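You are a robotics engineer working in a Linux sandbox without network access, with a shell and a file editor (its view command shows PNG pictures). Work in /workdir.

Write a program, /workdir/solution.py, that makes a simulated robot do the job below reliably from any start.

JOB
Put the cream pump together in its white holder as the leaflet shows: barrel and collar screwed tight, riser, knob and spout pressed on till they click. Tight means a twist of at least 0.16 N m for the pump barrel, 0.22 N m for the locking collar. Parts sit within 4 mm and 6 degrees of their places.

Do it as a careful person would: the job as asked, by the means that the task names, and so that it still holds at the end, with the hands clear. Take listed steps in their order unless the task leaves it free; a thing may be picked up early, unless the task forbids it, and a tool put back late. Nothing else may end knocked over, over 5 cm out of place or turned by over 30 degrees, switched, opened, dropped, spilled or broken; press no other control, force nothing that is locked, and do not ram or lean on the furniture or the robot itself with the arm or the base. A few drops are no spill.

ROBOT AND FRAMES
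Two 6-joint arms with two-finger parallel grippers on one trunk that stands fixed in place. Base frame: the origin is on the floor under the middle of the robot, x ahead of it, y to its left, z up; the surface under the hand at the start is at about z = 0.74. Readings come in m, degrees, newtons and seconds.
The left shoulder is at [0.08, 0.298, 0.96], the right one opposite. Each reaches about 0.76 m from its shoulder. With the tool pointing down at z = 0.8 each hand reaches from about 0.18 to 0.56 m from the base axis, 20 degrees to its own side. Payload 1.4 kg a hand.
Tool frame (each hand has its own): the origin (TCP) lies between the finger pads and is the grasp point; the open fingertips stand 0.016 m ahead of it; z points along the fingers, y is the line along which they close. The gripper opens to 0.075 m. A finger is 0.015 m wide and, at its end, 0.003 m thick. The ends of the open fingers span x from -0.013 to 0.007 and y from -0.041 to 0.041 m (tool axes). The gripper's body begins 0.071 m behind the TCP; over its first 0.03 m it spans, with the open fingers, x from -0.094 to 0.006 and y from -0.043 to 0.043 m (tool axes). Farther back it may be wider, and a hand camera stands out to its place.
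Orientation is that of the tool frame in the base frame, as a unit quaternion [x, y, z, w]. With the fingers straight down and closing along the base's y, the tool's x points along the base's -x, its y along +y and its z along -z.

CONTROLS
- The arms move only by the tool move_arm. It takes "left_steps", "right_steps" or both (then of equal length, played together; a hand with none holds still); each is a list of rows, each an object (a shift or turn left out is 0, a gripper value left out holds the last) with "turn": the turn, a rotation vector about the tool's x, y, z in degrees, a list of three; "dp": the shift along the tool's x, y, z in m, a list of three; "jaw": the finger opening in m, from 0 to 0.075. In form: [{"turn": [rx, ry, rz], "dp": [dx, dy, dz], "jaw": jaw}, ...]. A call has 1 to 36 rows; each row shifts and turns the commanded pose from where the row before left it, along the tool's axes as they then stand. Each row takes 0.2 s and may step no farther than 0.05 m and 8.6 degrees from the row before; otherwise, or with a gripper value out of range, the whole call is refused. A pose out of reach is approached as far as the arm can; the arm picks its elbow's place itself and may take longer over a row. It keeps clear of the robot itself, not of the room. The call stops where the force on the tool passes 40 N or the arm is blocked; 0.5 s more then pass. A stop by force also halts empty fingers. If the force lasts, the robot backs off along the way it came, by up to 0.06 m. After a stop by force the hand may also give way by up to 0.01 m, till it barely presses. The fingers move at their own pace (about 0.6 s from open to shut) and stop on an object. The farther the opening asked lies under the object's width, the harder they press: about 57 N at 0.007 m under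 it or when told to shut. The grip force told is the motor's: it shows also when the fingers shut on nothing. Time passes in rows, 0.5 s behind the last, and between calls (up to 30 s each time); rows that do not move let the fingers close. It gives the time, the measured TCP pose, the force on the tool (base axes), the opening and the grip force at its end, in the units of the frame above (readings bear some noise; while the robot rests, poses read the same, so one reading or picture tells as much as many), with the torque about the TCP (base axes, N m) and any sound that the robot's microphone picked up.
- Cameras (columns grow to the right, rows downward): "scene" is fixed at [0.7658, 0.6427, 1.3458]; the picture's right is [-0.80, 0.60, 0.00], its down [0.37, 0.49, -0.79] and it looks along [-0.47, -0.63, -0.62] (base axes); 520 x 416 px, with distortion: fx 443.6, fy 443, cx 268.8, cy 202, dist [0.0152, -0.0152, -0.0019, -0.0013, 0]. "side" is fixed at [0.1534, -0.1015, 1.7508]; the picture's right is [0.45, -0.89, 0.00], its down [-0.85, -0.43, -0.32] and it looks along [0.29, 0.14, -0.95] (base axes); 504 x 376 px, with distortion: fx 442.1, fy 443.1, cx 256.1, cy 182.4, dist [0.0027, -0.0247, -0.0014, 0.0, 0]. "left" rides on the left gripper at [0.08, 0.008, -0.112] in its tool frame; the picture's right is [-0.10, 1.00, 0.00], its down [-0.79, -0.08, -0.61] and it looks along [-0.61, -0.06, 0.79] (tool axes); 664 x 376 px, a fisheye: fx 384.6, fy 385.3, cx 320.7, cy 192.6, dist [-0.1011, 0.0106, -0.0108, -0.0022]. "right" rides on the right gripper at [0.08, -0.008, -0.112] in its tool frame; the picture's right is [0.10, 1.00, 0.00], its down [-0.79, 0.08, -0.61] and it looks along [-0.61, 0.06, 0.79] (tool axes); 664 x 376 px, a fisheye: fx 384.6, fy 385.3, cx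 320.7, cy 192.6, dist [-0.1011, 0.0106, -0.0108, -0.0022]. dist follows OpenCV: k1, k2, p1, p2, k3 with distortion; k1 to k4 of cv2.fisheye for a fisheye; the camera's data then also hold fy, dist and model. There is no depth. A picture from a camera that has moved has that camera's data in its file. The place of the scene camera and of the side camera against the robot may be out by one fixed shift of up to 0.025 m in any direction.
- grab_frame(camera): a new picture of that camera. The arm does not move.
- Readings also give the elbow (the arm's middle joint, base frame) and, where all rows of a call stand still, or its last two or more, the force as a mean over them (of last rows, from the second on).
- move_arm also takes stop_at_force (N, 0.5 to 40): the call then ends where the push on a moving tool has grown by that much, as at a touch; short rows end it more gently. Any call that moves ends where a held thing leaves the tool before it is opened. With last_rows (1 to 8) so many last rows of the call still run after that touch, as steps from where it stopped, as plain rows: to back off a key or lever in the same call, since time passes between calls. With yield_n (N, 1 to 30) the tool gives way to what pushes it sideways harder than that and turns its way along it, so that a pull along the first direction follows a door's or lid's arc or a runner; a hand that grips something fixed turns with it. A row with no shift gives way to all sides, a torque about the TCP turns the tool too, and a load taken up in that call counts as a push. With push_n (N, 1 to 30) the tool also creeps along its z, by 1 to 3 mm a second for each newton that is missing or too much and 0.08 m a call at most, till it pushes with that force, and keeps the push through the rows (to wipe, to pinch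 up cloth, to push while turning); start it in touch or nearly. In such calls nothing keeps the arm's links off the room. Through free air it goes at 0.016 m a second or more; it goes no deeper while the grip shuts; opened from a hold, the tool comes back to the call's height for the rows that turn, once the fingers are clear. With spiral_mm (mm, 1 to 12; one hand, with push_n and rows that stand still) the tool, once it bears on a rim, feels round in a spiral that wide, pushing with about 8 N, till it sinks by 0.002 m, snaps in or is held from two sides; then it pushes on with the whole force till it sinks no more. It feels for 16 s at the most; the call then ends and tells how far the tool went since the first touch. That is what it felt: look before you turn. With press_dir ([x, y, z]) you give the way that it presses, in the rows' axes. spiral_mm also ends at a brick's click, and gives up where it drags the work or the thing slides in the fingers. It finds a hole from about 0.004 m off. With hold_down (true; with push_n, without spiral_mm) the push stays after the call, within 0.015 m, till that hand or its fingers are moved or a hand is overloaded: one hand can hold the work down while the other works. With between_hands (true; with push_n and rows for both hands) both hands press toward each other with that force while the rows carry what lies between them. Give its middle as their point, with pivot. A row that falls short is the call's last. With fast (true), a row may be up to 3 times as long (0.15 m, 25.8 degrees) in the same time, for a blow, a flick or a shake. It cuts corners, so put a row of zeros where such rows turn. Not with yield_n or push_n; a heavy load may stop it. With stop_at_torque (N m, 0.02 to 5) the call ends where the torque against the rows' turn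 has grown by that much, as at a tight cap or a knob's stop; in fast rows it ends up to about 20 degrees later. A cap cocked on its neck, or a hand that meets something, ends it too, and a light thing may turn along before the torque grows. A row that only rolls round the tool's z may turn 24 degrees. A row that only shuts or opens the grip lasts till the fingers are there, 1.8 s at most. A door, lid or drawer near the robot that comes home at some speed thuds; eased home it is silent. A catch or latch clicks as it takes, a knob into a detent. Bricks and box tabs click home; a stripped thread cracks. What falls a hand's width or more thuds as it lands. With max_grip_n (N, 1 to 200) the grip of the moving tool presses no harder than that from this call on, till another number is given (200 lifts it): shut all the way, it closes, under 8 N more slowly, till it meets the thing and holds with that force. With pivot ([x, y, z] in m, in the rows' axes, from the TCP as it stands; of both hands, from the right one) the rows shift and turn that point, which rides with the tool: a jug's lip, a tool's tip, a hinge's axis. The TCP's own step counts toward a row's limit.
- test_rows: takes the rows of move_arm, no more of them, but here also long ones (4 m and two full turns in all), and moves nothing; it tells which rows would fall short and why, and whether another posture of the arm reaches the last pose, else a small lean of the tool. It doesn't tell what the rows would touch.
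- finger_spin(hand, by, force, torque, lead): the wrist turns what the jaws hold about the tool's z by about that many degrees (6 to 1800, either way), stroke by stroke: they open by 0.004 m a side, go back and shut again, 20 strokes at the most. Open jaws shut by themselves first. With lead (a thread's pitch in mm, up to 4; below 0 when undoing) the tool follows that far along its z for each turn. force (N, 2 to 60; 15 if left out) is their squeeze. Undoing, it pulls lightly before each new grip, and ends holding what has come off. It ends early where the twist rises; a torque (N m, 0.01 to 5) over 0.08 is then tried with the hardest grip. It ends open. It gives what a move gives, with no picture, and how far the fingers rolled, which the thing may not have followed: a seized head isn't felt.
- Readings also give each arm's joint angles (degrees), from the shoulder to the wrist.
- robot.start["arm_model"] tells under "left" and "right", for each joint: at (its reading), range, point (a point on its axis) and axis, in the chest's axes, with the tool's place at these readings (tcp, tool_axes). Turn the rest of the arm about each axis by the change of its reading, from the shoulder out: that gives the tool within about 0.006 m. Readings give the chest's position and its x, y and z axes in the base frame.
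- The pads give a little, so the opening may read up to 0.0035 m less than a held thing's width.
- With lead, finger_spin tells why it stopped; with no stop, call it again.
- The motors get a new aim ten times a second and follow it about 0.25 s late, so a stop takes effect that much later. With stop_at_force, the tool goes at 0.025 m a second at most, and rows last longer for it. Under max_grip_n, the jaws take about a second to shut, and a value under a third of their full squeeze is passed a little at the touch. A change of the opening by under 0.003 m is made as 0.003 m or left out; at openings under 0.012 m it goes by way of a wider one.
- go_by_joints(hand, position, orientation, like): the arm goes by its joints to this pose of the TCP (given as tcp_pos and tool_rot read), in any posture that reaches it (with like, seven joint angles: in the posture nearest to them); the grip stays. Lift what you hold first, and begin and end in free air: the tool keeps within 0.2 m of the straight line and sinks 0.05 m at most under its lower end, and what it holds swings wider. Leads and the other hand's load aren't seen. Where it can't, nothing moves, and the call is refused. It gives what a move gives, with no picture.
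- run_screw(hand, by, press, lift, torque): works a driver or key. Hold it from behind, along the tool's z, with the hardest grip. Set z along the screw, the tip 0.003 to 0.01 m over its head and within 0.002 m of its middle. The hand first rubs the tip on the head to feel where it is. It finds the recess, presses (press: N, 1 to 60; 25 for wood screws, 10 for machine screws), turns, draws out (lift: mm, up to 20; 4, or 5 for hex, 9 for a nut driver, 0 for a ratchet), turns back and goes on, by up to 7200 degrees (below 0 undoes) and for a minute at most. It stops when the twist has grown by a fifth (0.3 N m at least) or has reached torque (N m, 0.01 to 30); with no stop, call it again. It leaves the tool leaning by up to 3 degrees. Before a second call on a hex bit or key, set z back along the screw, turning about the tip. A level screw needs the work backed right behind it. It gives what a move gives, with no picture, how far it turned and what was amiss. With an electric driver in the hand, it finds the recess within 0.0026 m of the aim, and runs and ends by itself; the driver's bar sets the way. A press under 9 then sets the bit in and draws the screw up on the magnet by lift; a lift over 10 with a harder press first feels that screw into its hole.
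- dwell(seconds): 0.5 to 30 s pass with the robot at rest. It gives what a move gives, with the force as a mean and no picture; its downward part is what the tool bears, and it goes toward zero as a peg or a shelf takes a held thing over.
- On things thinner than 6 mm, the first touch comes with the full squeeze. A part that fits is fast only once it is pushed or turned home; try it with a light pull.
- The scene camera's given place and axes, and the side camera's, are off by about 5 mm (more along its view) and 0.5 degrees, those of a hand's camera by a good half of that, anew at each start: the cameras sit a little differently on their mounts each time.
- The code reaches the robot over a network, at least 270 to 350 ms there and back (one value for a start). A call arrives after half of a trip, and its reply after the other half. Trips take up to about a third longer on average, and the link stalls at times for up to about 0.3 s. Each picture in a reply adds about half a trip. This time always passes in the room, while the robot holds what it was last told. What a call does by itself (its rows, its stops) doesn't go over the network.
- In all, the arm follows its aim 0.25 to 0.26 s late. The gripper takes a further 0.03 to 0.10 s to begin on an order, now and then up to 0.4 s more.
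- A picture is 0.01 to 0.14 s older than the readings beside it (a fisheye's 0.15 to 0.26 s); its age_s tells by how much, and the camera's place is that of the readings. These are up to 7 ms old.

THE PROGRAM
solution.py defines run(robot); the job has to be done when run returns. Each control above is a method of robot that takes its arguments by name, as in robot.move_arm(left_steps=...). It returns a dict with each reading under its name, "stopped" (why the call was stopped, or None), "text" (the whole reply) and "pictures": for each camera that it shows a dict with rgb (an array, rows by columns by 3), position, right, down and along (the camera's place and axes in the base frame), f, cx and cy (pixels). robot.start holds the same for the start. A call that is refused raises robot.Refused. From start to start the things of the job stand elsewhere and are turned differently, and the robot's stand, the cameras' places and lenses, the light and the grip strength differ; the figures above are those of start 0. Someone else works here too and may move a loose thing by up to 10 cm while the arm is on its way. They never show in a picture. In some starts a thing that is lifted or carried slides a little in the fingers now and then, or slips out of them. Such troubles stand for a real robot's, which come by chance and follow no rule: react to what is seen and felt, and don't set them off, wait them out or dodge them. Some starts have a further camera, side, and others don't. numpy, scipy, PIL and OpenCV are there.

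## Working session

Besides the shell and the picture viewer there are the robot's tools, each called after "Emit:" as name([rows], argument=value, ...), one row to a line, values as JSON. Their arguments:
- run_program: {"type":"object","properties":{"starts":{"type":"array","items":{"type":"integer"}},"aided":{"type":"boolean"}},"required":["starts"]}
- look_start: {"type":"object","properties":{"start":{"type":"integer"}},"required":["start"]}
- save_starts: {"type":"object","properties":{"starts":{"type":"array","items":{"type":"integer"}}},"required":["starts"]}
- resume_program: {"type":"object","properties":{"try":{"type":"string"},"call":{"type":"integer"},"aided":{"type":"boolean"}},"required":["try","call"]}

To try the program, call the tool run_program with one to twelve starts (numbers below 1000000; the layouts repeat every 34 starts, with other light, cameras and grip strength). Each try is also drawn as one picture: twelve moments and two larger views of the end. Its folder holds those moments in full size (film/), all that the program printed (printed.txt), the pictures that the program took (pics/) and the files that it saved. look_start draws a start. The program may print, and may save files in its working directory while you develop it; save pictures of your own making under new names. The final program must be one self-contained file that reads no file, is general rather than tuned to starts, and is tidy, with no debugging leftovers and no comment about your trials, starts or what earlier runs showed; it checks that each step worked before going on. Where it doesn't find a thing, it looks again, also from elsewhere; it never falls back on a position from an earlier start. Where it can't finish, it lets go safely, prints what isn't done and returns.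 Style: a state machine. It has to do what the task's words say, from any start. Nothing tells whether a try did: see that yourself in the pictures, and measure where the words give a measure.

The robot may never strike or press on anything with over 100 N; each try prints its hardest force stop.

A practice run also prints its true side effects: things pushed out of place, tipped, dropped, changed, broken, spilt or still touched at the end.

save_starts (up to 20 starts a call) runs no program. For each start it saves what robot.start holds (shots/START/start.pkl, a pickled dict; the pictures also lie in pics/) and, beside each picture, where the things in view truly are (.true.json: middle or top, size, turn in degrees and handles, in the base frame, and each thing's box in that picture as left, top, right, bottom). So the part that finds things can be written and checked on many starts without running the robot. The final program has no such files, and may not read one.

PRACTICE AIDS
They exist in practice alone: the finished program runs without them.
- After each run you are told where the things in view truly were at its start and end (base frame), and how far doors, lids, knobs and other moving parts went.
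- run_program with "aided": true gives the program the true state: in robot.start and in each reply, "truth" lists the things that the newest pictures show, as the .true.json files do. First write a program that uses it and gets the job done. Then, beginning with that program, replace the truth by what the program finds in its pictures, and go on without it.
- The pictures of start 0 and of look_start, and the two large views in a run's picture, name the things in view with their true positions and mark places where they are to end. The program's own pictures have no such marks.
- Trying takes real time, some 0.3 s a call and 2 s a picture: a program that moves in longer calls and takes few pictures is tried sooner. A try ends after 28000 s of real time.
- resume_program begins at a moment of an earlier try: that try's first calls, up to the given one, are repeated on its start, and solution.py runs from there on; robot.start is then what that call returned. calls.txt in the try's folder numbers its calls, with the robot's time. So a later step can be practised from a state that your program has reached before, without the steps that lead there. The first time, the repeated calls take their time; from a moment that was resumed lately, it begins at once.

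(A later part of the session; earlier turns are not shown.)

```bash
cd /workdir && cat src/68_plan.py src/70_cell.py
```

```text
# ---------------------------------------------------------------------------------------------
# Planning how to bring a part somewhere, if need be by setting it down on the way.
# ---------------------------------------------------------------------------------------------

@dataclass
class Carry:
    """One leg of a part's way: the hand, its grasp, and the part's pose at the end."""
    cost: float
    hand: Hand
    grasp: Grasp
    goal: np.ndarray
    to_seat: bool


class Planner:
    """A graph whose nodes are poses of one part. Two are linked where one grasp serves in both."""
    LEG = 1.5           # the cost of picking a part up once more

    def __init__(self, world, thing, without=()):
        thing.straighten()
        self.world, self.thing, self.shape = world, thing, thing.shape
        self.hands, self.grasps = list(world.hands.values()), grasps_of(thing.shape)
        self.terrain = world.terrain([thing, *without])
        offset = world.ring_offset(thing)
        self.start = self.rate(thing.pose()) if offset is None else self.rate_in_ring(offset)

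    def rate(self, place, lift=0.03):
        """The costs by hand, by grasp, and by the turn about its z that makes no odds to a round part."""
        terrain = Terrain([(self.shape, place)], self.terrain)
        costs = np.array([rate_grasps(hand, self.grasps, place, terrain, lift) for hand in self.hands])
        return costs.reshape(2, -1, TURNS if self.shape in SYMMETRIC else 1)

    def rate_in_ring(self, offset):
        """The fingers get down to a ball in the ring only corner first, closing along the wall."""
        place = self.thing.pose()
        tools = place @ np.array([grasp.tool for grasp in self.grasps])
        snags = (tools[:, :3, 1] @ offset / (2 * MM)) ** 2 + 40 * (tools[:, 2, 0] + np.sin(20 * DEG)) ** 2
        return self.rate(shifted(z=0.012) @ place) + snags.reshape(-1, TURNS)

    def rate_seat(self, step, seat):
        lowest = step.low if step.means == "weight" else 0
        costs = self.rate(seat @ shifted(z=lowest * MM), (step.clear - lowest + 18) * MM)
        if step.means == "screw":
            stroke = (np.isfinite(costs).sum(-1, keepdims=True) - 1) * 360 / TURNS
            costs = costs + np.where(stroke >= 60, 200 / np.maximum(stroke, 1), np.inf)
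        return costs

    def free_spots(self, reach, shunned):
        """Level spots with room for the part, on the table or a board, away from these points."""
        tops, (x, y, _) = self.terrain.floors(BENCH)[..., 1], self.world.things["holder"].centre()
        usable = (BENCH[..., 0] > x - TABLE_EDGE + 0.03) & (BENCH[..., 0] < 0.6) & (abs(BENCH[..., 1] - y) < 0.42)
        room = np.max([cv2.distanceTransform(np.uint8(usable & (abs(tops - level) < 2 * MM)), cv2.DIST_L2, 5) * 4 * MM
                       for level in (TABLE, TABLE + 8 * MM)], 0)
        for point in shunned:
            room[length(BENCH - point[:2]) < 0.13] = 0
        scores = np.where(room > reach + 8 * MM, np.minimum(room, reach + 0.05) - 0.2 * abs(BENCH[..., 0] - 0.34), -1)
        spots = []
        while len(spots) < 10 and scores.max() > -1:
            spot = np.unravel_index(scores.argmax(), scores.shape)
            spots.append(np.r_[BENCH[spot], tops[spot]])
            scores[length(BENCH - BENCH[spot]) < 0.09] = -1
        return spots

    def stops(self, attitude, shunned=()):
        """Poses in this attitude at which the part can be left, each with its costs."""
        place = resting(self.shape, attitude)
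        reach = length(carry(place, self.shape.skin)[:, :2]).max()
        yaws = [0] if self.shape in SYMMETRIC and abs(place[2, 2]) > 0.99 else range(0, 360, 45)
        places = [shifted(*spot) @ turned(EZ, yaw * DEG) @ place for spot in self.free_spots(reach, shunned) for yaw in yaws]
        return [(place, self.rate(place)) for place in places]

    def cheapest(self, goals, stops, to_seat):
        """The first leg of the cheapest way to one of the goals."""
        nodes = goals + stops
        costs = np.array([rated.min(-1) for _, rated in nodes])
        costs += np.reshape([length(place[:2, 3] - self.thing.pose()[:2, 3]) for place, _ in nodes], (-1, 1, 1))
        remaining = np.r_[np.zeros(len(goals)), np.full(len(stops), np.inf)]
        for _ in range(3):
            onward = (costs + remaining[:, None, None]).min(0)
            remaining = np.minimum(remaining, (costs + onward).min((1, 2)) + self.LEG)
        totals = self.start.min(-1) + costs + remaining[:, None, None]
        node, hand, kind = np.unravel_index(totals.argmin(), totals.shape)
        first, last = (self.grasps[kind * rated.shape[-1] + rated[hand, kind].argmin()]
                       for rated in (self.start, nodes[node][1]))
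        goal = nodes[node][0] @ last.tool @ inverse(first.tool)
        return Carry(totals.min(), self.hands[hand], first, goal, to_seat and node < len(goals))

    def to_seat(self, step, seat):
        goals, stops = [(seat, self.rate_seat(step, seat))], []
        best = self.cheapest(goals, stops, True)
        if np.isfinite(self.start).any() and np.isfinite(goals[0][1]).any():
            for attitude, place in enumerate(ATTITUDES[self.shape]):
                if best.cost > (5 if attitude == 0 else 11) and place is not INVERTED:
                    stops += self.stops(attitude)
                    best = self.cheapest(goals, stops, True)
        return best

    def aside(self, shunned):
        """The way to any spot away from these points."""
        goals = []
        for attitude in range(len(ATTITUDES[self.shape])) if np.isfinite(self.start).any() else ():
            goals += self.stops(attitude, shunned)
            if goals and (best := self.cheapest(goals, [], False)).cost < 12:
                return best
        return None

    def in_place(self, step):
        """The hand and the grasp for fastening the part where it stands."""
        costs = self.rate_seat(step, self.thing.pose()).reshape(2, -1)
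        if not np.isfinite(costs).any():
            raise Setback(f"no way to grip the {step.part} in the pump")
        hand, grasp = np.unravel_index(costs.argmin(), costs.shape)
        return self.hands[hand], self.grasps[grasp]


def on_holder(world, thing):
    points = carry(seen(world.things["holder"], thing), thing.shape.skin)
    return (abs(points[:, :2]) < (0.064, 0.035)).all(1).any()


def boxed_in(world, thing):
    """Whether the pump will stand in the way of picking this part up when its turn comes."""
    places = {"holder": world.things["holder"].pose()}
    if length(thing.centre() - places["holder"][:3, 3]) > 0.2:
        return False
    for step in itertools.takewhile(lambda step: step.part != thing.name, STEPS):
        places[step.part] = places[step.base] @ step.local
    planner = Planner(world, thing, world.loose())
    planner.terrain = Terrain([(SHAPES[name], place) for name, place in places.items()], planner.terrain)
    return planner.rate(thing.pose()).min() > max(planner.start.min() + 1.5, 4)


def choose_carry(world, step, seat):
    """The thing to pick up next for this step, and its way: the part, or what is in its way."""
    part = world.things[step.part]
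    others = [thing for thing in world.loose() if thing.known and thing is not part]
    shunned = [world.things["holder"].centre(), part.centre()]
    for thing in others:
        if on_holder(world, thing) or boxed_in(world, thing):
            if way := Planner(world, thing).aside(shunned):
                return thing, way
    if world.ring_offset(part) is not None:     # the hold on it will be too shallow for work
        if way := Planner(world, part).aside(shunned[:1]):
            return part, way
    direct = Planner(world, part).to_seat(step, seat)
    if direct.cost > 16:
        for thing in sorted(others, key=lambda thing: length(shunned - thing.centre()).min())[:4]:
            if Planner(world, part, [thing]).to_seat(step, seat).cost < direct.cost - 4:
                if way := Planner(world, thing).aside(shunned):
                    return thing, way
    if direct.cost == np.inf or any(on_holder(world, thing) for thing in others):
        raise Setback(f"no way to bring the {step.part}")
    return part, direct


# ---------------------------------------------------------------------------------------------
# Skills: looking, picking up and putting down.
# ---------------------------------------------------------------------------------------------

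# Postures of the left arm from which its camera sees its half of the table.
SURVEY = np.array([[-40, 5, 110, 80, -10, -45], [-20, 40, 65, 65, 20, -90], [-5, 5, 120, 45, 40, -100],
                   [25, 35, 80, 60, 35, -95], [5, 35, 65, 80, -20, 95], [-30, 35, 80, 65, -40, 95],
                   [-10, -15, 135, 50, -40, 90], [-40, -25, 150, 25, -35, 95]]) * DEG
NARROW = 0.014      # an opening at which the fingers hide little
GENTLE, FIRM = 5, 200       # newtons; a firm grip at the edge of the pads squeezes a ball out


class Handler:
    def __init__(self, robot):
        self.world = World(robot.start)
        self.things = self.world.things
        self.arms = {name: Arm(robot, self.world, hand) for name, hand in self.world.hands.items()}
        for name, arm in self.arms.items():
            arm.partner = self.arms[self.world.other(arm.hand).name]
            self.world.match_fingers(arm.hand, Picture(robot.start["pictures"][name], arm.hand.gap))
        self.chance = np.random.default_rng(0)

    def calibrate(self):
        for arm in self.arms.values():
            arm.jaws(NARROW)
            self.world.match_fingers(arm.hand, arm.picture())

    def park(self):
        """Parks both arms, and one that was just stopped last."""
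        for arm in sorted(self.arms.values(), key=lambda arm: arm.halted):
            arm.park()

    def survey(self, variety):
        """Looks over the whole table. `variety` moves the viewpoints off their usual places."""
        views = []
        try:
            self.park()
            for arm in self.arms.values():
                side = arm.hand.side
                for posture in SURVEY * (side, 1, 1, 1, side, side):
                    posture = posture + variety * self.chance.uniform(-1, 1, 6) * (10, 0, 0, 4, 8, 15) * DEG
                    if arm.go(np.clip(posture, LOWEST + 10 * DEG, HIGHEST - 10 * DEG), NARROW):
                        views.append(View(self.world, arm.hand, arm.picture()).keep())
                arm.park()
            if views:
                take_stock(self.world, views)
        finally:
            self.world.belief.dismiss(len(views))

    def look(self, arm, *things):
        return self.world.learn(View(self.world, arm.hand, arm.picture()), *things)

    def sees(self, arm, thing):
        """Looks for a thing where it is believed to be, and then farther round."""
        view = View(self.world, arm.hand, arm.picture())
        if thing.shape is BALL and not thing.held():
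            self.world.learn(view)
            merit, place = spot_ball(self.world, [view], thing, thing.pose(), 12)
            if merit > 0:
                thing.reset(view.camera, inverse(view.camera.pose()) @ place)
                thing.attach(None)
                thing.doubt(0.1, (1.2, 1.2, 0.7))
            return merit > 0
        self.world.reconsider(view, thing)
        fit, = self.world.learn(view, thing)
        if fit.share < GOOD_FIT:
            fit, = self.world.match([(view, thing)], 12 * thing.wobble())
        return fit.share > GOOD_FIT

    def watch(self, arm, points, but, preference, skip=0):
        """Brings an arm's camera to where it sees these points."""
        postures = viewpoints(self.world, arm.hand, points, preference, but)
        return any(arm.go(posture, OPEN) for posture in (postures[skip:] + postures[:skip])[:6])

    def seek(self, arm, thing):
        """Looks for a thing from where the hand is, and failing that from elsewhere."""
        points = thing.landmarks()
        return (self.sees(arm, thing)
                or self.watch(arm, points, [thing], crosswise(arm.eye(), points, 0.7)) and self.sees(arm, thing))

    def approach(self, arm, thing, grasp):
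        """Brings the open hand over a thing. Tells whether it lies the way round that was believed."""
        def come_above():
            arm.travel(arm.above(thing.pose() @ grasp.tool, grasp.opening, 12 * MM), grasp.opening)
            return arm.hand.posture()

        arm.partner.park()
        above, believed = come_above(), thing.pose()
        thing.doubt((1, 1, 2), (2, 2, 0.5))
        if not self.seek(arm, thing):
            thing.lose()
            raise Setback(f"the {thing.name} is not where it was")
        if length(to_twist(inverse(believed) @ thing.pose())[:3]) > 90 * DEG:
            return False
        if abs(arm.hand.posture() - above).max() > 10 * DEG:
            come_above()
        return True

    def grip(self, arm, thing, grasp):
        in_ring = self.world.ring_offset(thing) is not None
        (self.delve if in_ring else self.close_in)(arm, thing, grasp)
        if not grasp.holds_at(arm.jaws(SHUT, max_grip_n=GENTLE if in_ring else FIRM)):
            arm.jaws(grasp.opening)
            thing.lose()
            raise Setback(f"missed the {thing.name}")
        self.take_over(arm, thing, grasp)

    def close_in(self, arm, thing, grasp):
        """Brings the open fingers round a thing, by sight."""
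        def tool(height=0.0):
            return shifted(z=height) @ thing.pose() @ grasp.tool

        if self.world.terrain().room(arm.hand, arm.posture_for(tool())[None], grasp.opening) < -2.5 * MM:
            raise Setback(f"no room to grip the {thing.name}")
        for height in (0.012, 0):
            arm.settle(tool(height), 1.5 * MM, tries=2)
            if self.look(arm, thing)[0].absent and thing.shape is not BALL:
                thing.lose()
                raise Setback(f"the {thing.name} has gone")
        arm.settle(tool(), 1 * MM, tries=3)

    def delve(self, arm, ball, grasp):
        """The fingers fit into the ring only in its middle, and hardly wider open than the ball."""
        tool = shifted(*0.014 * EZ - self.world.ring_offset(ball)) @ ball.pose() @ grasp.tool
        arm.jaws(grasp.width + 1.4 * MM)
        arm.settle(tool)
        self.look(arm, ball)
        arm.settle(tool)
        for _ in range(10):
            if arm.push(-2 * MM * EZ, step=1.1 * MM) or arm.strain()[2] > 4.5 * MM:
                break

    @staticmethod
    def take_over(arm, thing, grasp):
        """The pads have drawn the part into their middle, and parallel to them."""
        local, origin = seen(arm.hand, thing), thing.pose()
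        point = carry(local, grasp.point)
        across = unit(EY - local[:3, 2] * local[1, 2]) if grasp.round else local[:3, :3] @ grasp.tool[:3, 1]
        thing.reset(arm.hand, shifted(y=-point[1]) @ about(point, swing(across, EY)) @ local)
        thing.loosen(spread((1, 2, 1.5), (1, 0.3, 1)), arm.hand.pose() @ shifted(*point * (1, 0, 1)))
        arm.load, arm.grasp, arm.origin = thing, grasp, origin

    def pick(self, arm, thing, grasp):
        self.grip(arm, thing, grasp)
        arm.glide(shifted(z=0.028) @ arm.hand.pose(), step=0.01)
        arm.trim()
        self.check_hold(arm)

    def check_hold(self, arm):
        """A held thing may slide between the pads."""
        arm.load.loosen(spread((0.3, 2, 0.3), (2, 0.1, 2)), arm.hand.pose())
        return self.sees(arm, arm.load)

    def bring(self, arm, place):
        """Carries the held thing to this pose in free air."""
        arm.travel(arm.posture_for(arm.tool_for(place)))
        self.check_hold(arm)

    def set_down(self, arm, place):
        thing = arm.load
        self.bring(arm, shifted(z=0.025) @ place)
        arm.settle(arm.tool_for(shifted(z=0.008) @ place), 1.5 * MM, tries=3)
        for _ in range(12):
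            if (arm.push(-2 * MM * EZ, step=1.1 * MM) or arm.strain()[2] > 3.5 * MM
                    or thing.centre()[2] < carry(place, thing.shape.centre)[2] - 1.5 * MM):
                break
        arm.release(None)
        thing.doubt(2, 1.5)
        self.sees(arm, thing)
```

```bash
cd /workdir && cat src/72_join.py src/80_job.py
```

```text
# ---------------------------------------------------------------------------------------------
# Skills: fitting a part into the pump.
# ---------------------------------------------------------------------------------------------

PITCH = 3 * MM
HOVER = 8 * MM  # over the highest point that a part could touch
TIGHT = 0.7     # N m as read, which includes up to 0.2 N m of the joints' friction
SPIRAL_ANGLES = np.sqrt(np.arange(48) * 4 * np.pi)
SPIRAL = np.c_[np.cos(SPIRAL_ANGLES), np.sin(SPIRAL_ANGLES), 0 * SPIRAL_ANGLES] * SPIRAL_ANGLES[:, None] * 0.19 * MM
NEARBY = np.mgrid[-16:17, -16:17, 0:1].reshape(3, -1).T * 0.25 * MM


def swung(tool, point, angle):
    return about(point, turned(EZ, angle)) @ tool


def gleam(picture, centre, radius):
    """How much brighter than its surroundings a ring about this point is, in grey levels."""
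    grey = np.float32(patch_of(picture, centre, 24)[0]).mean(-1)
    bright = cv2.morphologyEx(grey, cv2.MORPH_TOPHAT, cv2.getStructuringElement(cv2.MORPH_ELLIPSE, (9, 9)))
    ring = 24 + (NEARBY[:, None] / MM + radius * round_about(1, 0.3))[..., :2]
    return np.median(sample(bright, ring), 1).max()


class Fitter(Handler):
    def __init__(self, robot):
        super().__init__(robot)
        self.built = []

    def suppose_seated(self, step, least=(0, 0, 0)):
        """Takes a part to be on its seat to within its play, or to within `least` if that is more."""
        thing, (turn, sideways, height) = self.things[step.part], np.maximum(step.play, least)
        thing.reset(self.things[step.base], step.local)
        thing.doubt((turn, turn, min(turn, 1)), (sideways, sideways, height))

    def refresh(self):
        """Any work on the pump may shift its parts within their play."""
        for step in self.built:
            self.suppose_seated(step)

    def seat_of(self, step):
        """Where the part of a step belongs. A round part may stay turned as it is."""
        thing, seat = self.things[step.part], self.things[step.base].pose() @ step.local
        if thing.parent and thing.shape in SYMMETRIC:
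            turn = seat[:3, :3].T @ thing.pose()[:3, :3]
            seat = seat @ turned(EZ, np.arctan2(turn[1, 0] - turn[0, 1], turn[0, 0] + turn[1, 1]))
        return seat

    def offset(self, step):
        """Where the part is, from its seat."""
        return carry(inverse(self.seat_of(step)), self.things[step.part].pose()[:3, 3])

    def height(self, step):
        return self.offset(step)[2]

    def tipping(self, step):
        """How far its tilt lifts the part's edge. A rim may have tipped it in the fingers."""
        thing = self.things[step.part]
        slope = self.seat_of(step)[:3, 2] @ thing.pose()[:3, :2]
        return (thing.shape.skin[:, :2] @ slope).max()

    def offer(self, arm, step, attempt):
        """Holds the part just over its opening, while the other hand's camera looks on."""
        ring = round_about(0.02, 0.016) * 0.02
        points = carry(self.seat_of(step), np.vstack([ring + EZ * (step.clear + z) * MM for z in (-25, 25)]))
        thing, base = arm.load, self.things[step.base]
        self.look(arm, base, thing)
        if thing.shape is not BALL and self.watch(arm.partner, points, [base, thing], crosswise(arm.eye(), points), 8 * attempt):
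            thing.doubt(2 * MM / thing.shape.radius / DEG, 0.5)     # its tilt shows best from the side
            self.look(arm.partner, base, thing)
        self.align(arm, step, step.clear * MM + HOVER)

    def compare(self, arm, step):
        """Looks at the held part and its base. Tells by how much the belief was off."""
        before, base = self.offset(step), self.things[step.base]
        if self.look(arm, base, arm.load)[1].absent:
            self.check_hold(arm)
        if not arm.partner.parked():
            self.look(arm.partner, base, arm.load)
        return length((self.offset(step) - before)[:2])

    def align(self, arm, step, height):
        """Brings the part to this height over its seat, by sight."""
        def settle():
            arm.settle(arm.tool_for(self.seat_of(step) @ shifted(z=height)), point=arm.load.local[:3, 3], tries=3)

        for _ in range(3):
            settle()
            if self.compare(arm, step) < 0.7 * MM:
                break
        settle()

    def withdraw(self, arm, step):
        arm.ease()
        arm.push(EZ * ((step.clear + 15) * MM - self.height(step)), step=8 * MM)
        arm.trim()
        self.check_hold(arm)

    def lower(self, arm, step):
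        """Lowers the part, and feels for the opening wherever it is caught on a rim."""
        searches, overshoot = 0, 0 if step.gleam else 3 * MM
        for _ in range(50):
            left = self.height(step) - step.low * MM
            depth = min(6 * MM, max(left, 0) + overshoot)
            if arm.push(EZ * (arm.strain()[2] - depth), step=3 * MM):
                break
            if self.height(step) < (step.low + 3) * MM:
                if depth < 6 * MM or arm.strain()[2] > 3 * MM:
                    return True
            elif arm.strain()[2] > 4 * MM:
                searches += 1
                if searches > 4 or not (self.feel if step.base == "holder" else self.peck)(arm, step):
                    break
        return False

    def feel(self, arm, step):
        """Slides the part over the rim in a spiral, pressing lightly, till it sinks."""
        rim = self.height(step)
        offset = (self.seat_of(step) - arm.load.pose())[:3, 3] * (1, 1, 0)
        middle = shifted(*(arm.strain() + offset - 3.2 * MM * EZ)) @ arm.command
        for piece in np.array_split(SPIRAL, 8):
            if arm.play([shifted(*shift) @ middle for shift in piece]):
                return False
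            if self.height(step) < rim - 1.8 * MM:
                arm.push(arm.strain() * (1, 1, 0))
                return True
        return False

    def peck(self, arm, step):
        """Takes a new look, and then sets the part down on the likeliest spot of the rim that is
        left, till it sinks. Sliding would rock the pump."""
        touch = arm.hand.reading[2, 3]
        arm.push(EZ * (arm.strain()[2] + 5 * MM))
        self.compare(arm, step)
        tipped = 0.65 * self.tipping(step)
        self.align(arm, step, self.height(step) + tipped)
        rim = self.height(step) + touch + tipped - arm.hand.reading[2, 3]
        odds, bias = np.exp(-0.5 * (length(NEARBY) / (1.5 * MM)) ** 2), 0
        for _ in range(24):
            aim = NEARBY[odds.argmax()]
            place = self.seat_of(step) @ shifted(*(aim - bias + rim * EZ))
            over = arm.hand.reading_at(arm.posture_for(arm.tool_for(place)))
            lifted = shifted(z=over[2, 3] + 5 * MM - arm.command[2, 3]) @ arm.command
            if arm.play([lifted] + [shifted(z=rise * MM) @ over for rise in (5, 2, -1, -3, -5)]):
                return False
            if self.height(step) < rim - 1.5 * MM and arm.strain()[2] < 3 * MM:
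                return True
            landed = self.offset(step) * (1, 1, 0)
            odds *= 1 - 0.8 * np.exp(-0.5 * (length(NEARBY - landed) / (0.8 * MM)) ** 2)
            bias += 0.3 * (landed - aim)
        return False

    def free_arc(self, arm, tool, axis):
        """How far the open hand can turn about an upright through this point, clockwise and back."""
        angles = np.arange(-150, 151, 5) * DEG
        postures = arm.hand.kinematics.solve(np.array([swung(tool, axis, angle) for angle in angles]))
        free = arm.hand.leeway(postures) > 3 * DEG
        terrain = self.world.terrain([arm.load], arm.partner.hand)
        free[free] = terrain.room(arm.hand, postures[free], arm.grasp.opening - 2 * MM) > -1 * MM
        return [sign * 5 * DEG * np.argmin(np.r_[free[30 + sign::sign], False]) for sign in (-1, 1)]

    def grip_anew(self, arm, step, tools):
        """Opens the fingers, swings them back a little above these poses, and shuts them in the last."""
        thing = arm.load
        arm.jaws(arm.grasp.opening - 2 * MM)
        thing.attach(self.things[step.base])
        if arm.glide(*(shifted(z=3 * MM) @ tool for tool in tools)) or length(arm.strain()) > 8 * MM:
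            raise Setback(f"the {arm.name} hand met something")
        arm.trim()
        arm.settle(tools[-1], 1 * MM, tries=2)
        if not arm.grasp.holds_at(arm.jaws(SHUT)):
            raise Setback(f"missed the {thing.name}")
        thing.reset(arm.hand, seen(arm.hand, thing))

    def screw(self, arm, step):
        """Turns the part clockwise about its axis, stroke by stroke. What it clamps may bind on the
        way and comes free when the grip is renewed, so it has to get tight twice at one angle."""
        arm.partner.park()
        seat = self.seat_of(step)
        self.refresh()
        tool, axis, top = arm.tool_for(seat), seat[:3, 3], min(self.height(step), step.low * MM)
        end, start = self.free_arc(arm, shifted(z=top / 2) @ tool, axis)
        if start - end < 40 * DEG:
            raise Setback(f"no room to turn the {step.part}")
        angle, turned_by, torque, careful, tight_at = 0, 0, 0, 0, -np.inf

        def height():
            return max(top - turned_by / (2 * np.pi) * PITCH, 0)

        def path(first, last, press=0):
            angles = np.linspace(first, last, 2 + int(abs(last - first) / (7 * DEG)))[1:]
            return [shifted(z=height() - press) @ swung(tool, axis, angle) for angle in angles]

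        while torque < TIGHT or turned_by - tight_at > 25 * DEG:
            careful = 4 if torque > 0.23 else careful - 1
            piece = (1.5 if torque > 0.5 else 2.5 if careful > 0 else 7 if height() < 0.2 * MM else 16) * DEG
            if torque >= TIGHT:
                tight_at = turned_by
            if torque >= TIGHT or angle - piece < end:
                arm.glide(*path(angle, angle))
                self.grip_anew(arm, step, path(angle, start))
                angle = start
            if arm.glide(*path(angle, angle - piece, 5 * MM)) or turned_by > 4.5 * 2 * np.pi:
                raise Setback(f"the {step.part} does not get tight")
            angle, turned_by, torque = angle - piece, turned_by + piece, arm.torque_about(axis)

    def press(self, arm, step):
        """Pushes the part down harder and harder till it clicks. The wrist gives way under the
        load and would tip the pump over, so the command is moved against that."""
        hand = arm.hand
        for _ in range(30):
            if arm.clicked or arm.force()[2] > 34 or self.height(step) < -12 * MM:
                break
            place = arm.load.pose()
            upright = self.seat_of(step) @ shifted(z=self.height(step))
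            back = blend(place, upright, 0.7) @ inverse(place) @ hand.pose()
            rates = hand.kinematics.rates(hand.posture())
            give = rates[3:].T @ (hand.pose()[2, :3] * -1.5) / STIFFNESS
            give += np.linalg.solve(rates, to_twist(inverse(hand.pose()) @ back))
            if arm.play([hand.nominal.forward(hand.nominal.solve(arm.command, 0) + give)]):
                break
        if not arm.clicked:
            raise Setback(f"the {step.part} does not click")

    def misfit(self, step):
        """How far the part is off its seat: sideways, in height, and in angle."""
        twist = to_twist(inverse(self.seat_of(step)) @ self.things[step.part].pose())
        return length(twist[3:5]), abs(twist[5]), length(twist[:3])

    def seated(self, step):
        (sideways, height, angle), (turn, _, rise) = self.misfit(step), step.play
        return sideways < 3.5 * MM and height < 3 * max(rise, 1) * MM and angle < max(3 * turn, 5) * DEG

    def measure(self, arm, step):
        """Looks from one side after another where the part that was let go has come to rest, till
        it is seen on its seat. Tells whether it is seen at all."""
        thing, base = self.things[step.part], self.things[step.base]
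        self.refresh()
        self.suppose_seated(step)
        if step.gleam:
            arm.partner.park()
            return self.peers_in(arm, step)
        points, found = thing.landmarks(), None
        for attempt in range(arm.partner.parked(), 4):
            self.suppose_seated(step, (1.5, 1, 3.5))
            if attempt:
                arm.partner.park()
                self.watch(arm, points, [thing], crosswise(arm.eye(), points), 3 * attempt - 3)
            _, fit = self.look(arm if attempt else arm.partner, base, thing)
            if fit.share > GOOD_FIT and thing.height_doubt() < 1.5 * MM:
                found = thing.local
                if self.seated(step):
                    return True
        if found is not None:
            thing.local = found
        return found is not None

    def peers_in(self, arm, step):
        """Looks straight down into the opening for the gleam of the part."""
        thing, (radius, height) = self.things[step.part], step.gleam
        top = EZ * height * MM
        for attempt in range(3):
            points = carry(thing.pose(), top + radius * MM * round_about(1, 1))
            self.watch(arm, points, [thing], lambda views: 30 * (1 + views[:, 2]), 3 * attempt)
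            view = View(self.world, arm.hand, arm.picture())
            self.world.learn(view, self.things[step.base])
            if gleam(view.picture, carry(seen(view.camera, thing), top), radius) > 20:
                return True
        return False




# ---------------------------------------------------------------------------------------------
# The state machine. Each state is a method that returns the next one.
# ---------------------------------------------------------------------------------------------

class Job:
    PATIENCE = 8        # setbacks in one step
    LEGS = 12           # times that a part is set down on the way, in one step

    def __init__(self, robot):
        self.fitter, self.troubles = Fitter(robot), (Setback, robot.Refused, ValueError, cv2.error)
        self.world, self.things = self.fitter.world, self.fitter.things
        self.steps = list(STEPS)
        self.surveys = self.setbacks = self.legs = 0
        self.arm, self.thing, self.carry = self.fitter.arms["left"], None, None
        self.engaged = self.fastened = False

    @property
    def step(self):
        return self.steps[0]

    def run(self):
        state = self.start
        while state:
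            try:
                state = state()
            except self.troubles as trouble:
                print(f"Setback: {trouble}.")
                self.setbacks += 1
                state = self.recover if self.setbacks <= self.PATIENCE else self.finish

    def start(self):
        self.fitter.calibrate()
        return self.survey

    def survey(self):
        """Finds all things, and looks once more from elsewhere if one is missing."""
        for _ in range(2):
            self.fitter.survey(variety=min(self.surveys, 1))
            self.surveys += 1
            if all(thing.known for thing in self.things.values()):
                break
        return self.plan

    def plan(self):
        """Chooses what to pick up next and where to bring it."""
        holder, part = self.things["holder"], self.things[self.step.part]
        for thing in (holder, self.things["left board"]):
            if not thing.known:
                raise Setback(f"the {thing.name} is not to be seen")
        if not part.known:      # it is not on the table, so it may be in the pump
            self.thing, self.fastened, part.known = part, self.step.means == "weight", True
            part.missed_at.clear()
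            return self.check
        self.fitter.refresh()
        self.thing, self.carry = choose_carry(self.world, self.step, self.fitter.seat_of(self.step))
        self.arm = self.fitter.arms[self.carry.hand.name]
        self.legs += not self.carry.to_seat
        return self.fetch if self.legs <= self.LEGS else self.finish

    def fetch(self):
        if not self.fitter.approach(self.arm, self.thing, self.carry.grasp):
            self.legs += 1
            return self.plan
        self.fitter.pick(self.arm, self.thing, self.carry.grasp)
        return self.insert if self.carry.to_seat else self.shift

    def shift(self):
        """Sets a part down elsewhere, to get it out of the way or to take it anew."""
        self.fitter.set_down(self.arm, self.carry.goal)
        return self.plan

    def insert(self):
        self.fitter.bring(self.arm, self.carry.goal @ shifted(z=(self.step.clear + 18) * MM))
        for attempt in range(3):
            self.fitter.offer(self.arm, self.step, attempt)
            self.arm.clicked = False
            if self.fitter.lower(self.arm, self.step) or self.arm.clicked:
                return self.fasten
            self.fitter.withdraw(self.arm, self.step)
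        raise Setback(f"the {self.step.part} does not go in")

    def fasten(self):
        self.engaged = True
        if self.step.means == "screw":
            self.fitter.screw(self.arm, self.step)
        elif self.step.means == "press":
            self.fitter.press(self.arm, self.step)
        self.fastened = True
        return self.check

    def check(self):
        """Lets go, and looks whether the part sits where it belongs."""
        step, thing, fastened = self.step, self.thing, self.fastened
        if self.arm.load:
            self.arm.release(self.things[step.base])
        in_sight = self.fitter.measure(self.arm, step)
        self.engaged = self.fastened = False
        felt = fastened and step.means != "weight"
        if fastened and self.fitter.seated(step) if in_sight else felt:
            return self.advance
        sideways, height, angle = self.fitter.misfit(step)
        if not in_sight:
            thing.lose()
        elif felt or step.means != "weight" and sideways < 3.5 * MM and angle < 8 * DEG:
            return self.regrip
        thing.attach(None)
        raise Setback(f"the {step.part} is not on its seat")

    def regrip(self):
        """Takes a part that is in but not fast where it stands."""
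        self.legs += 1
        hand, grasp = Planner(self.world, self.thing).in_place(self.step)
        self.arm, self.engaged = self.fitter.arms[hand.name], True
        self.fitter.approach(self.arm, self.thing, grasp)
        self.fitter.grip(self.arm, self.thing, grasp)
        self.arm.clicked = False
        return self.fasten if self.legs <= self.LEGS else self.finish

    def advance(self):
        print(f"The {self.step.part} is in place.")
        self.fitter.built.append(self.steps.pop(0))
        self.setbacks = self.legs = 0
        return self.plan if self.steps else self.finish

    def recover(self):
        if self.engaged and self.thing.known:
            return self.check
        self.engaged = self.fastened = False
        self.free_hands()
        return self.survey

    def free_hands(self):
        for arm in self.fitter.arms.values():
            if arm.load and self.engaged:
                arm.release(self.things[self.step.base])
            elif arm.load:
                self.fitter.set_down(arm, arm.origin)
            arm.back_off()

    def finish(self):
        """Leaves the hands empty and clear, and tells how far the job has got."""
        for _ in range(3):
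            try:
                self.free_hands()
                self.fitter.park()
                break
            except self.troubles as trouble:
                print(f"Setback: {trouble}.")
        print("Not done: " + ", ".join(step.part for step in self.steps) if self.steps else "The pump is together.")


def run(robot):
    Job(robot).run()
```

```bash
cd /workdir && cat src/15_models.py src/50_arm.py src/35_hand.py
```

```text
# The parts stand on z = 0. Holder, body and cover have x toward the riser's end.
BARREL_X, RISER_X = -29.0, 35.0

HOLDER = Shape("plain", [box(-72, 72, -42.6, 42.6, -7, 0), box(-66.8, 8.8, -38.3, 38.3, 0, 10),
                         box(8.8, 66.8, -30.2, 30.2, 0, 10)],
               [box(-55.6, -2.4, -26.7, 26.7, 0, 10), box(-2.4, 55.6, -18.7, 18.7, 0, 10)], step=3)
POCKET = Shape("dark", [box(-58, 0, -29, 29, 9, 10), box(0, 58, -21, 21, 9, 10)], step=6)      # its mouth
BODY = Shape("dark", [box(-55, -3.2, -25.9, 25.9, 0, 20.2), box(-3.2, 55, -18, 18, 0, 20.2),
                      post(32.6, 20.2, 30.4, BARREL_X), post(31.8, 20.2, 41.5, RISER_X)],
             [post(16.3, 16, 30.4, BARREL_X), post(22.7, 22, 41.5, RISER_X)])
BALL = Shape("chrome", [Sphere(14, 7)], step=1.2)
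BARREL = Shape("plain", [post(41.2, 0, 85.4), post(34.1, 85.4, 101)],
               [post(34, 0, 12), post(29.5, 12, 101)])
RISER = Shape("plain", [post(22, 0, 108.6), post(15.9, 108.6, 121.2)], [post(9.3, 0, 121.2)])
SPRING = Shape("coil", [post(24, 0, 55)])
PLUNGER = Shape("plain", [post(25.6, 0, 13.6), post(13.9, 13.6, 64.8), post(8, 64.8, 75)],
                marks=[post(25.6, 4.7, 8.8)])
COVER = Shape("plain", [box(-59.3, 60.7, -28.1, 28.1, 9.5, 12.9), box(-59.3, 60.7, -28.1, -25.3, 0, 9.5),
                        box(-59.3, 60.7, 25.3, 28.1, 0, 9.5)],
              [post(diameter, *span, x) for diameter, x in ((34.9, BARREL_X), (23.9, RISER_X))
               for span in ((9.5, 12.9), (0, 9.5))])
COLLAR = Shape("dark", [post(49.5, 0, 20.4)], [post(35, 0, 16.5), post(15.4, 16.5, 20.4)])
KNOB = Shape("red", [post(28.6, 0, 14.2), post(35.3, 14.2, 22.3)])
SPOUT = Shape("dark", [post(24.4, 0, 27.4), Cylinder(10.3, (0, 0, 22), (0, -52.6, 22)),
                       Cylinder(10.3, (0, -50.6, 22), (0, -56, 15.4)), post(10.3, 7.6, 17.4, 0, -56)])

PLATE = box(-120, 120, -100, 100, -8, 0)
BOARD = Shape("blue", [PLATE], step=6)
RING = (-10, 57)        # a rest on the left board that a ball can lie in
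LEFT_RESTS = Shape("plain", [post(14, 0, 16, 65, 57), post(36.5, 0, 9.5, *RING),
                             post(14, 0, 8, -85, 57), post(14, 0, 8, -85, 17)],
                   [post(27, 0, 9.5, *RING)])
RIGHT_RESTS = Shape("plain", [post(31, 0, 20, 0, 50), post(22, 0, 16, 75, 75),
                              box(65, 85, 35, 41, 0, 31)])
SCREWS = Shape("plain", [post(8, -1, 0.5, 66, y) for y in (-36.6, 36.6)])
LEAFLET = Shape("plain", [Hull(rectangle(-210, 210, -96, 96, 0), rectangle(-210, 210, -2, 2, 265))],
                step=12)
CHEST = Shape("dark", [box(0, 166, -440, 440, 800, 860)], step=12)
NECK = Shape("dark", [post(100, 860, 1300)], step=12)
NEIGHBOUR = Shape("plain", [box(200, 900, -150, 150, 740, 850)], step=50)       # the work of others


def finger(side, opening=0.0):
    """The solids of one finger in the tool's axes."""
    levels = [(-6.1, 5.9, 0, 2.75, 16), (-28.7, 5.5, 0.7, 7.6, -9.8), (-39.1, 5.3, 1.6, 12.3, -21),
              (-57.4, 6, 3.2, 17.1, -34), (-95, 6.7, 3.2, 22.2, -48.5), (-95, 7.4, 4, 24.9, -62)]
    faces = [rectangle(x0, x1, side * (y0 + opening / 2), side * (y1 + opening / 2), z)
             for x0, x1, y0, y1, z in levels]
    return [Hull(a, b) for a, b in zip(faces, faces[1:])]


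FINGERS = {side: Shape("dark", finger(side), step=3) for side in (-1, 1)}
FINGERTIPS = {side: finger(side)[0].skin(3.5 * MM) for side in (-1, 1)}
PALM = Shape("dark", [box(-96, 8, -56, 56, -88, -60), post(62, -200, -88, -44)], step=6)
CAMERA = Shape("dark", [box(-14, 70, -10, 10, -126, -112), box(64, 98, -20, 20, -132, -98)], step=4)
LINKS = {1: Shape("plain", [post(90, 70, 290)], step=15),
         2: Shape("plain", [Cylinder(90, (-30, 0, 0), (-60, 0, 245))], step=12),
         3: Shape("dark", [box(-92, 34, -36, 36, -34, 106)], step=8)}
# ---------------------------------------------------------------------------------------------
# Moving an arm.
# ---------------------------------------------------------------------------------------------

class Setback(Exception):
    """Something did not go as planned, and the step has to be tried anew."""


OPEN, SHUT = 0.075, 0.0


def joint_line(start, end, step=5 * DEG):
    count = 1 + int(abs(end - start).max() / step)
    return np.linspace(start, end, count + 1)[1:]


class Arm:
    def __init__(self, robot, world, hand):
        self.robot, self.world, self.hand, self.name = robot, world, hand, hand.name
        self.command, self.reply = hand.reading, robot.start
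        self.halted = self.clicked = False
        self.partner = self.load = self.grasp = self.origin = None
        self.parking = np.array([45 * hand.side, -12, 108, 66, 0, 0]) * DEG

    def call(self, control, **arguments):
        reply = self.reply = getattr(self.robot, control)(**arguments)
        for name, hand in self.world.hands.items():
            turn = Rotation.from_quat(reply[name + "_tool_rot"]).as_matrix()
            hand.arrive(pose(turn, reply[name + "_tcp_pos"]), reply[name + "_finger_gap"])
        self.halted = bool(reply["stopped"]) or "out of reach" in reply["text"]
        if self.halted:
            self.command = self.hand.reading
        self.clicked |= "snap" in str(reply.get("heard"))
        if self.load and self.hand.gap < 5 * MM:
            thing, self.load = self.load, None
            thing.lose()
            raise Setback(f"the {thing.name} slipped out of the fingers")

    def force(self):
        return np.array(self.reply[self.name + "_force"])

    def torque_about(self, point):
        """The torque with which the tool turns clockwise about an upright through this point."""
        lever = self.hand.pose()[:3, 3] - point
        return (self.reply[self.name + "_wrist_torque"] + np.cross(lever, self.force()))[2]

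    def tool_for(self, place):
        """The tool pose that brings the held thing to this pose."""
        return place @ inverse(self.load.local)

    def play(self, commands, step=0.04, jaw=None, rest=0, **options):
        """Sends the command through these poses. Tells whether it was halted on the way."""
        rows = []
        for goal in commands:
            whole = to_twist(inverse(self.command) @ goal)
            count = 1 + int(max(length(whole[:3]) / (8 * DEG), length(whole[3:]) / step))
            for remaining in range(count, 0, -1):
                twist = to_twist(inverse(self.command) @ goal) / remaining
                self.command = self.command @ from_twist(twist)
                rows.append({"turn": (twist[:3] / DEG).tolist(), "dp": twist[3:].tolist()})
        rows += [{"turn": [0, 0, 0], "dp": [0, 0, 0]} for _ in range(rest)]
        if jaw is not None:
            rows[0]["jaw"] = float(np.clip(jaw, SHUT, OPEN))
        for first in range(0, len(rows), 36):
            options[self.name + "_steps"] = rows[first:first + 36]
            self.call("move_arm", **options)
            if self.halted:
                break
        return self.halted

    def strain(self):
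        """How far the tool is held off its command, in base axes. The arm acts like a spring."""
        return self.hand.reading[:3, 3] - self.command[:3, 3]

    def trim(self, share=0.6):
        """In free air, takes what the tool is off its command for an error of the joints."""
        self.command = blend(self.command, self.hand.reading, share)

    def posture_for(self, tool):
        posture = self.hand.kinematics.solve(tool)
        if self.hand.leeway(posture) < 0:
            raise Setback(f"out of the {self.name} arm's reach")
        return posture

    def glide(self, *tools, **options):
        """Moves through these true poses in straight lines."""
        return self.play([self.hand.reading_at(self.posture_for(tool)) for tool in tools], **options)

    def push(self, shift, **options):
        """Shifts the command from where it stands, along the true axes of the base."""
        goal = self.hand.reading_at(self.posture_for(shifted(*shift) @ self.hand.pose()))
        return self.play([goal @ inverse(self.hand.reading) @ self.command], **options)

    def settle(self, tool, within=0.6 * MM, point=(0, 0, 0), tries=5):
        """Glides through free air till this point of the tool is there (its height matters less),
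        or till the tool bears on something."""
        for _ in range(tries):
            miss = (carry(tool, point) - carry(self.hand.pose(), point)) * (1, 1, 0.4)
            turn = to_twist(inverse(self.hand.pose()) @ tool)[:3]
            if length(miss) < within and length(turn) < 0.7 * DEG or self.force()[2] > 11:
                break
            if self.glide(tool, step=0.015) or length(self.strain()) > 8 * MM:
                raise Setback(f"the {self.name} hand met something")
            self.trim()

    def jaws(self, gap, **options):
        self.play([self.command], jaw=gap, **options)
        return self.hand.gap

    def ease(self):
        """Stops pressing."""
        if length(self.strain()) > 2 * MM:
            self.play([self.hand.reading], step=5 * MM)

    def release(self, support):
        """Leaves the held thing on another or on the table, and lifts the hand clear."""
        self.ease()
        self.load.attach(support)
        self.load = None
        self.jaws(self.hand.gap + 0.011)
        self.follow(self.way_up(self.hand.posture())[1:3])

    def back_off(self):
        """Lifts the empty hand out from among things."""
        self.ease()
        way = self.way_up(self.hand.posture())
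        if len(way) > 1 and self.world.terrain().room(self.hand, way[:1], self.hand.gap) < 5 * MM:
            self.follow(way[1:3])

    def way_up(self, posture):
        """Postures above this one, 20 mm apart, with the tool leaning out where it has to."""
        kinematics, way = self.hand.kinematics, [posture]
        leans = [turned((np.sin(posture[0]), -np.cos(posture[0]), 0), lean * DEG) for lean in range(25)]
        while len(way) < 13:
            tool = shifted(z=0.02) @ kinematics.forward(way[-1])
            postures = kinematics.solve(np.array([about(tool[:3, 3], lean) @ tool for lean in leans]))
            fine = self.hand.leeway(postures) > min(3 * DEG, self.hand.leeway(way[-1]))
            if not fine.any() or tool[2, 3] > 1.08:
                break
            way.append(postures[fine.argmax()])
        return np.array(way)

    def route(self, goal, jaw=None):
        """Two lists of postures that lead to the goal: up, and then across and down while the
        fingers go to `jaw`. None if all ways are blocked."""
        terrain = self.world.terrain([self.load], self.partner.hand)
        load, gap = self.load and (self.load.shape, self.load.local), self.hand.gap
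        gaps = [gap] if jaw is None or abs(jaw - gap) < 3 * MM else np.linspace(gap, jaw, 3)

        def room(postures, openings):
            return np.min([self.hand.spacing(postures, self.partner.hand),
                           *(terrain.room(self.hand, postures, opening, load) for opening in openings)], 0)

        def passable(way, openings):
            rooms = room(way, openings)
            return np.flatnonzero(np.minimum.accumulate(rooms) >= min(rooms[0], 0) - 2 * MM)

        up, down = self.way_up(self.hand.posture()), self.way_up(goal)
        pairs = sorted(itertools.product(passable(up, gaps[:1]), passable(down, gaps)), key=sum)
        leaving, arriving = room(up, gaps), room(down, gaps)
        for need, (rise, fall) in itertools.product((12 * MM, 5 * MM, 0), pairs):
            if (min(leaving[rise], arriving[fall]) >= need
                    and room(joint_line(up[rise], down[fall], 2 * DEG), gaps).min() >= need):
                first = int(np.argmax(np.minimum.accumulate(leaving[rise::-1])[::-1] >= need))
                way = [*up[1:rise + 1], *joint_line(up[rise], down[fall]), *down[:fall][::-1]]
                return way[:first * (len(gaps) > 1)], way[first * (len(gaps) > 1):]
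        return None

    def go(self, goal, jaw=None):
        """Goes to a posture through free air, if there is a way."""
        route = self.route(goal, jaw)
        if route:
            if route[0]:
                self.follow(route[0])
            self.follow(route[1], jaw=jaw)
            if jaw is not None and abs(self.hand.gap - jaw) > 6 * MM:
                self.jaws(jaw)
        return route is not None

    def travel(self, goal, jaw=None):
        """Goes to a posture, after the other arm has made way if it must."""
        if not self.go(goal, jaw):
            self.partner.park()
            if not self.go(goal, jaw):
                raise Setback(f"no free way for the {self.name} arm")

    def follow(self, postures, **options):
        if self.play([self.hand.reading_at(posture) for posture in postures], rest=2, **options):
            raise Setback(f"the {self.name} arm was stopped")
        self.trim(0.8)

    def above(self, tool, gap, need):
        """The lowest posture over this pose at which the empty hand has that much room."""
        way = self.way_up(self.posture_for(tool))
        roomy = self.world.terrain().room(self.hand, way, gap) > need
        return way[roomy.argmax() if roomy.any() else -1]

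    def parked(self):
        return bool(abs(self.hand.posture() - self.parking).max() < 5 * DEG)

    def park(self):
        """Goes out of the way, if need be after the other arm."""
        if not (self.parked() or self.go(self.parking) or self.partner.load):
            self.partner.go(self.partner.parking)
            self.go(self.parking)

    def eye(self):
        return self.hand.camera.pose()[:3, 3]

    def picture(self):
        data = self.robot.grab_frame(camera=self.name)["pictures"][self.name]
        self.hand.arrive(camera_pose(data) @ inverse(self.hand.mount), self.hand.gap)
        return Picture(data, self.hand.gap)


def camera_pose(data):
    axes = np.array([data["right"], data["down"], data["along"]], float).T
    return pose(Rotation.from_matrix(axes).as_matrix(), data["position"])


class Hand:
    """The true tool frame. The arm's base is a little off its place, and each joint is off its
    reading by a constant, by its sag under the weight beyond it, and by some play that changes
    as the arm moves."""
    OFFSETS = np.array([0.1, 1.5, 1.5, 2.5, 1.5, 3.5]) * DEG
    SAG, SAG_SPREAD = np.array([1, 3.5, 5, 5]) * DEG, np.array([1, 4, 4, 4]) * DEG
    PLAY = np.array([0.2, 0.2, 0.2, 0.25, 0.25, 0.25]) * DEG

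    def __init__(self, belief, name, start):
        self.belief, self.name, self.side = belief, name, 1 if name == "left" else -1
        self.nominal = Kinematics(shifted(0.06, 0.3 * self.side, 0.96))
        self.base = Frame(belief, None, self.nominal.base, spread(1.2, 10))
        model = start["arm_model"][name]
        tool = pose(Rotation.from_matrix(np.array(model["tool_axes"]).T).as_matrix(),
                    np.add(model["tcp"], start["chest position"]))
        self.mount = inverse(tool) @ camera_pose(start["pictures"][name])
        self.lens = Lens(start["pictures"][name])
        self.errors = np.r_[np.zeros(6), self.SAG, np.zeros(6)]
        self.part = belief.enrol(self, np.r_[self.OFFSETS, self.SAG_SPREAD, self.PLAY])
        self.play = slice(self.part.stop - 6, self.part.stop)
        self.joints = np.array([0, 30, 100, 50, 0, 0]) * DEG
        belief.constrain(self.jacobian()[3:], 4 * MM)
        self.reading, self.joints = tool, self.nominal.solve(tool)
        self.gap = start[name + "_finger_gap"]
        self.camera = Frame(belief, self, self.mount.copy(), spread(0.2, (1.8, 1.8, 3.8)))

    @property
    def kinematics(self):
        return Kinematics(self.base.local)

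    def influence(self, joints):
        """How the errors act on the joints in this posture."""
        _, shoulder, elbow, wrist, yaw, _, tool = self.nominal.links(joints)
        masses = [(carry(tool, (-0.04, 0, -0.11)), 1.0), (0.4 * elbow[:3, 3] + 0.6 * wrist[:3, 3], 1.0),
                  (0.5 * shoulder[:3, 3] + 0.5 * elbow[:3, 3], 1.4)]
        hinges = (shoulder, 1, 3), (elbow, 1, 2), (wrist, 1, 1), (yaw, 0, 1)
        loads = [np.cross(EZ, sum(mass * (point - frame[:3, 3]) for point, mass in masses[:count]))
                 @ frame[:3, axis] for frame, axis, count in hinges]
        return np.c_[np.eye(6), np.eye(6)[:, 1:5] * (np.array(loads) - (0.7, 0.38, 0, 0)), np.eye(6)]

    def posture(self):
        """The true joint angles."""
        return self.joints + self.influence(self.joints) @ self.errors

    def reading_at(self, posture):
        """What the tool's pose will read in this true posture."""
        joints = posture
        for _ in range(2):
            joints = posture - self.influence(joints) @ self.errors
        return self.nominal.forward(joints)

    def leeway(self, postures):
        """How far the joint nearest to its limit is from it. The elbow's last degrees count for
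        less, as they add little reach."""
        offsets = self.errors[:6]
        spare = np.minimum(postures - np.maximum(offsets, 0) - LOWEST, HIGHEST - postures + np.minimum(offsets, 0))
        bend = postures[..., 2] - max(offsets[2], 0) - LOWEST[2]
        spare[..., 2] = np.minimum(spare[..., 2], 0.5 * bend * abs(bend))
        return np.nan_to_num(spare, nan=-1).min(-1)

    def spacing(self, postures, other):
        """By how much the forearm and wrist are farther from the other arm's than they must be."""
        def axis(hand, joints):
            elbow, wrist, yaw = (link[..., :3, 3] for link in hand.kinematics.links(joints)[2:5])
            return np.stack([*np.linspace(elbow, wrist, 6), yaw], -2)

        return length(axis(self, postures)[:, :, None] - axis(other, other.posture())).min((1, 2)) - 0.168

    def pose(self):
        return self.kinematics.forward(self.posture())

    def jacobian(self):
        joints = self.kinematics.rates(self.posture()) @ self.influence(self.joints)
        return joints @ self.belief.rows(self.part) + adjoint(seen(self, self.base)) @ self.base.jacobian()

    def nudge(self, step):
        self.errors = self.errors + step

    def wobble(self):
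        rates = self.belief.rows(self.play).T * self.PLAY
        return rates @ rates.T

    def arrive(self, reading, gap):
        """Takes a new reading. The farther the arm went, the less is known of its play."""
        joints = self.nominal.solve(reading, 0)
        moved = np.maximum(abs(joints - self.joints) - 0.1 * DEG, 0)
        kept = np.exp(-(moved / (15 * DEG)) ** 1.5 - (moved.max() / (40 * DEG)) ** 1.5)
        self.reading, self.joints, self.gap = reading, joints, gap
        self.errors[-6:] *= kept
        self.belief.rewrite(self.play, kept[:, None] * self.belief.rows(self.play),
                            np.diag((1 - kept ** 2) * self.PLAY ** 2))

    def pieces(self, posture=None, gap=None):
        """The shapes of hand and arm with their poses, in one posture or in several."""
        links = self.kinematics.links(self.posture() if posture is None else posture)
        half = (self.gap if gap is None else gap) / 2
        return [(CAMERA, links[-1]), (PALM, links[-1]),
                *((shape, links[-1] @ shifted(y=side * half)) for side, shape in FINGERS.items()),
                *((shape, links[index]) for index, shape in LINKS.items())]
```

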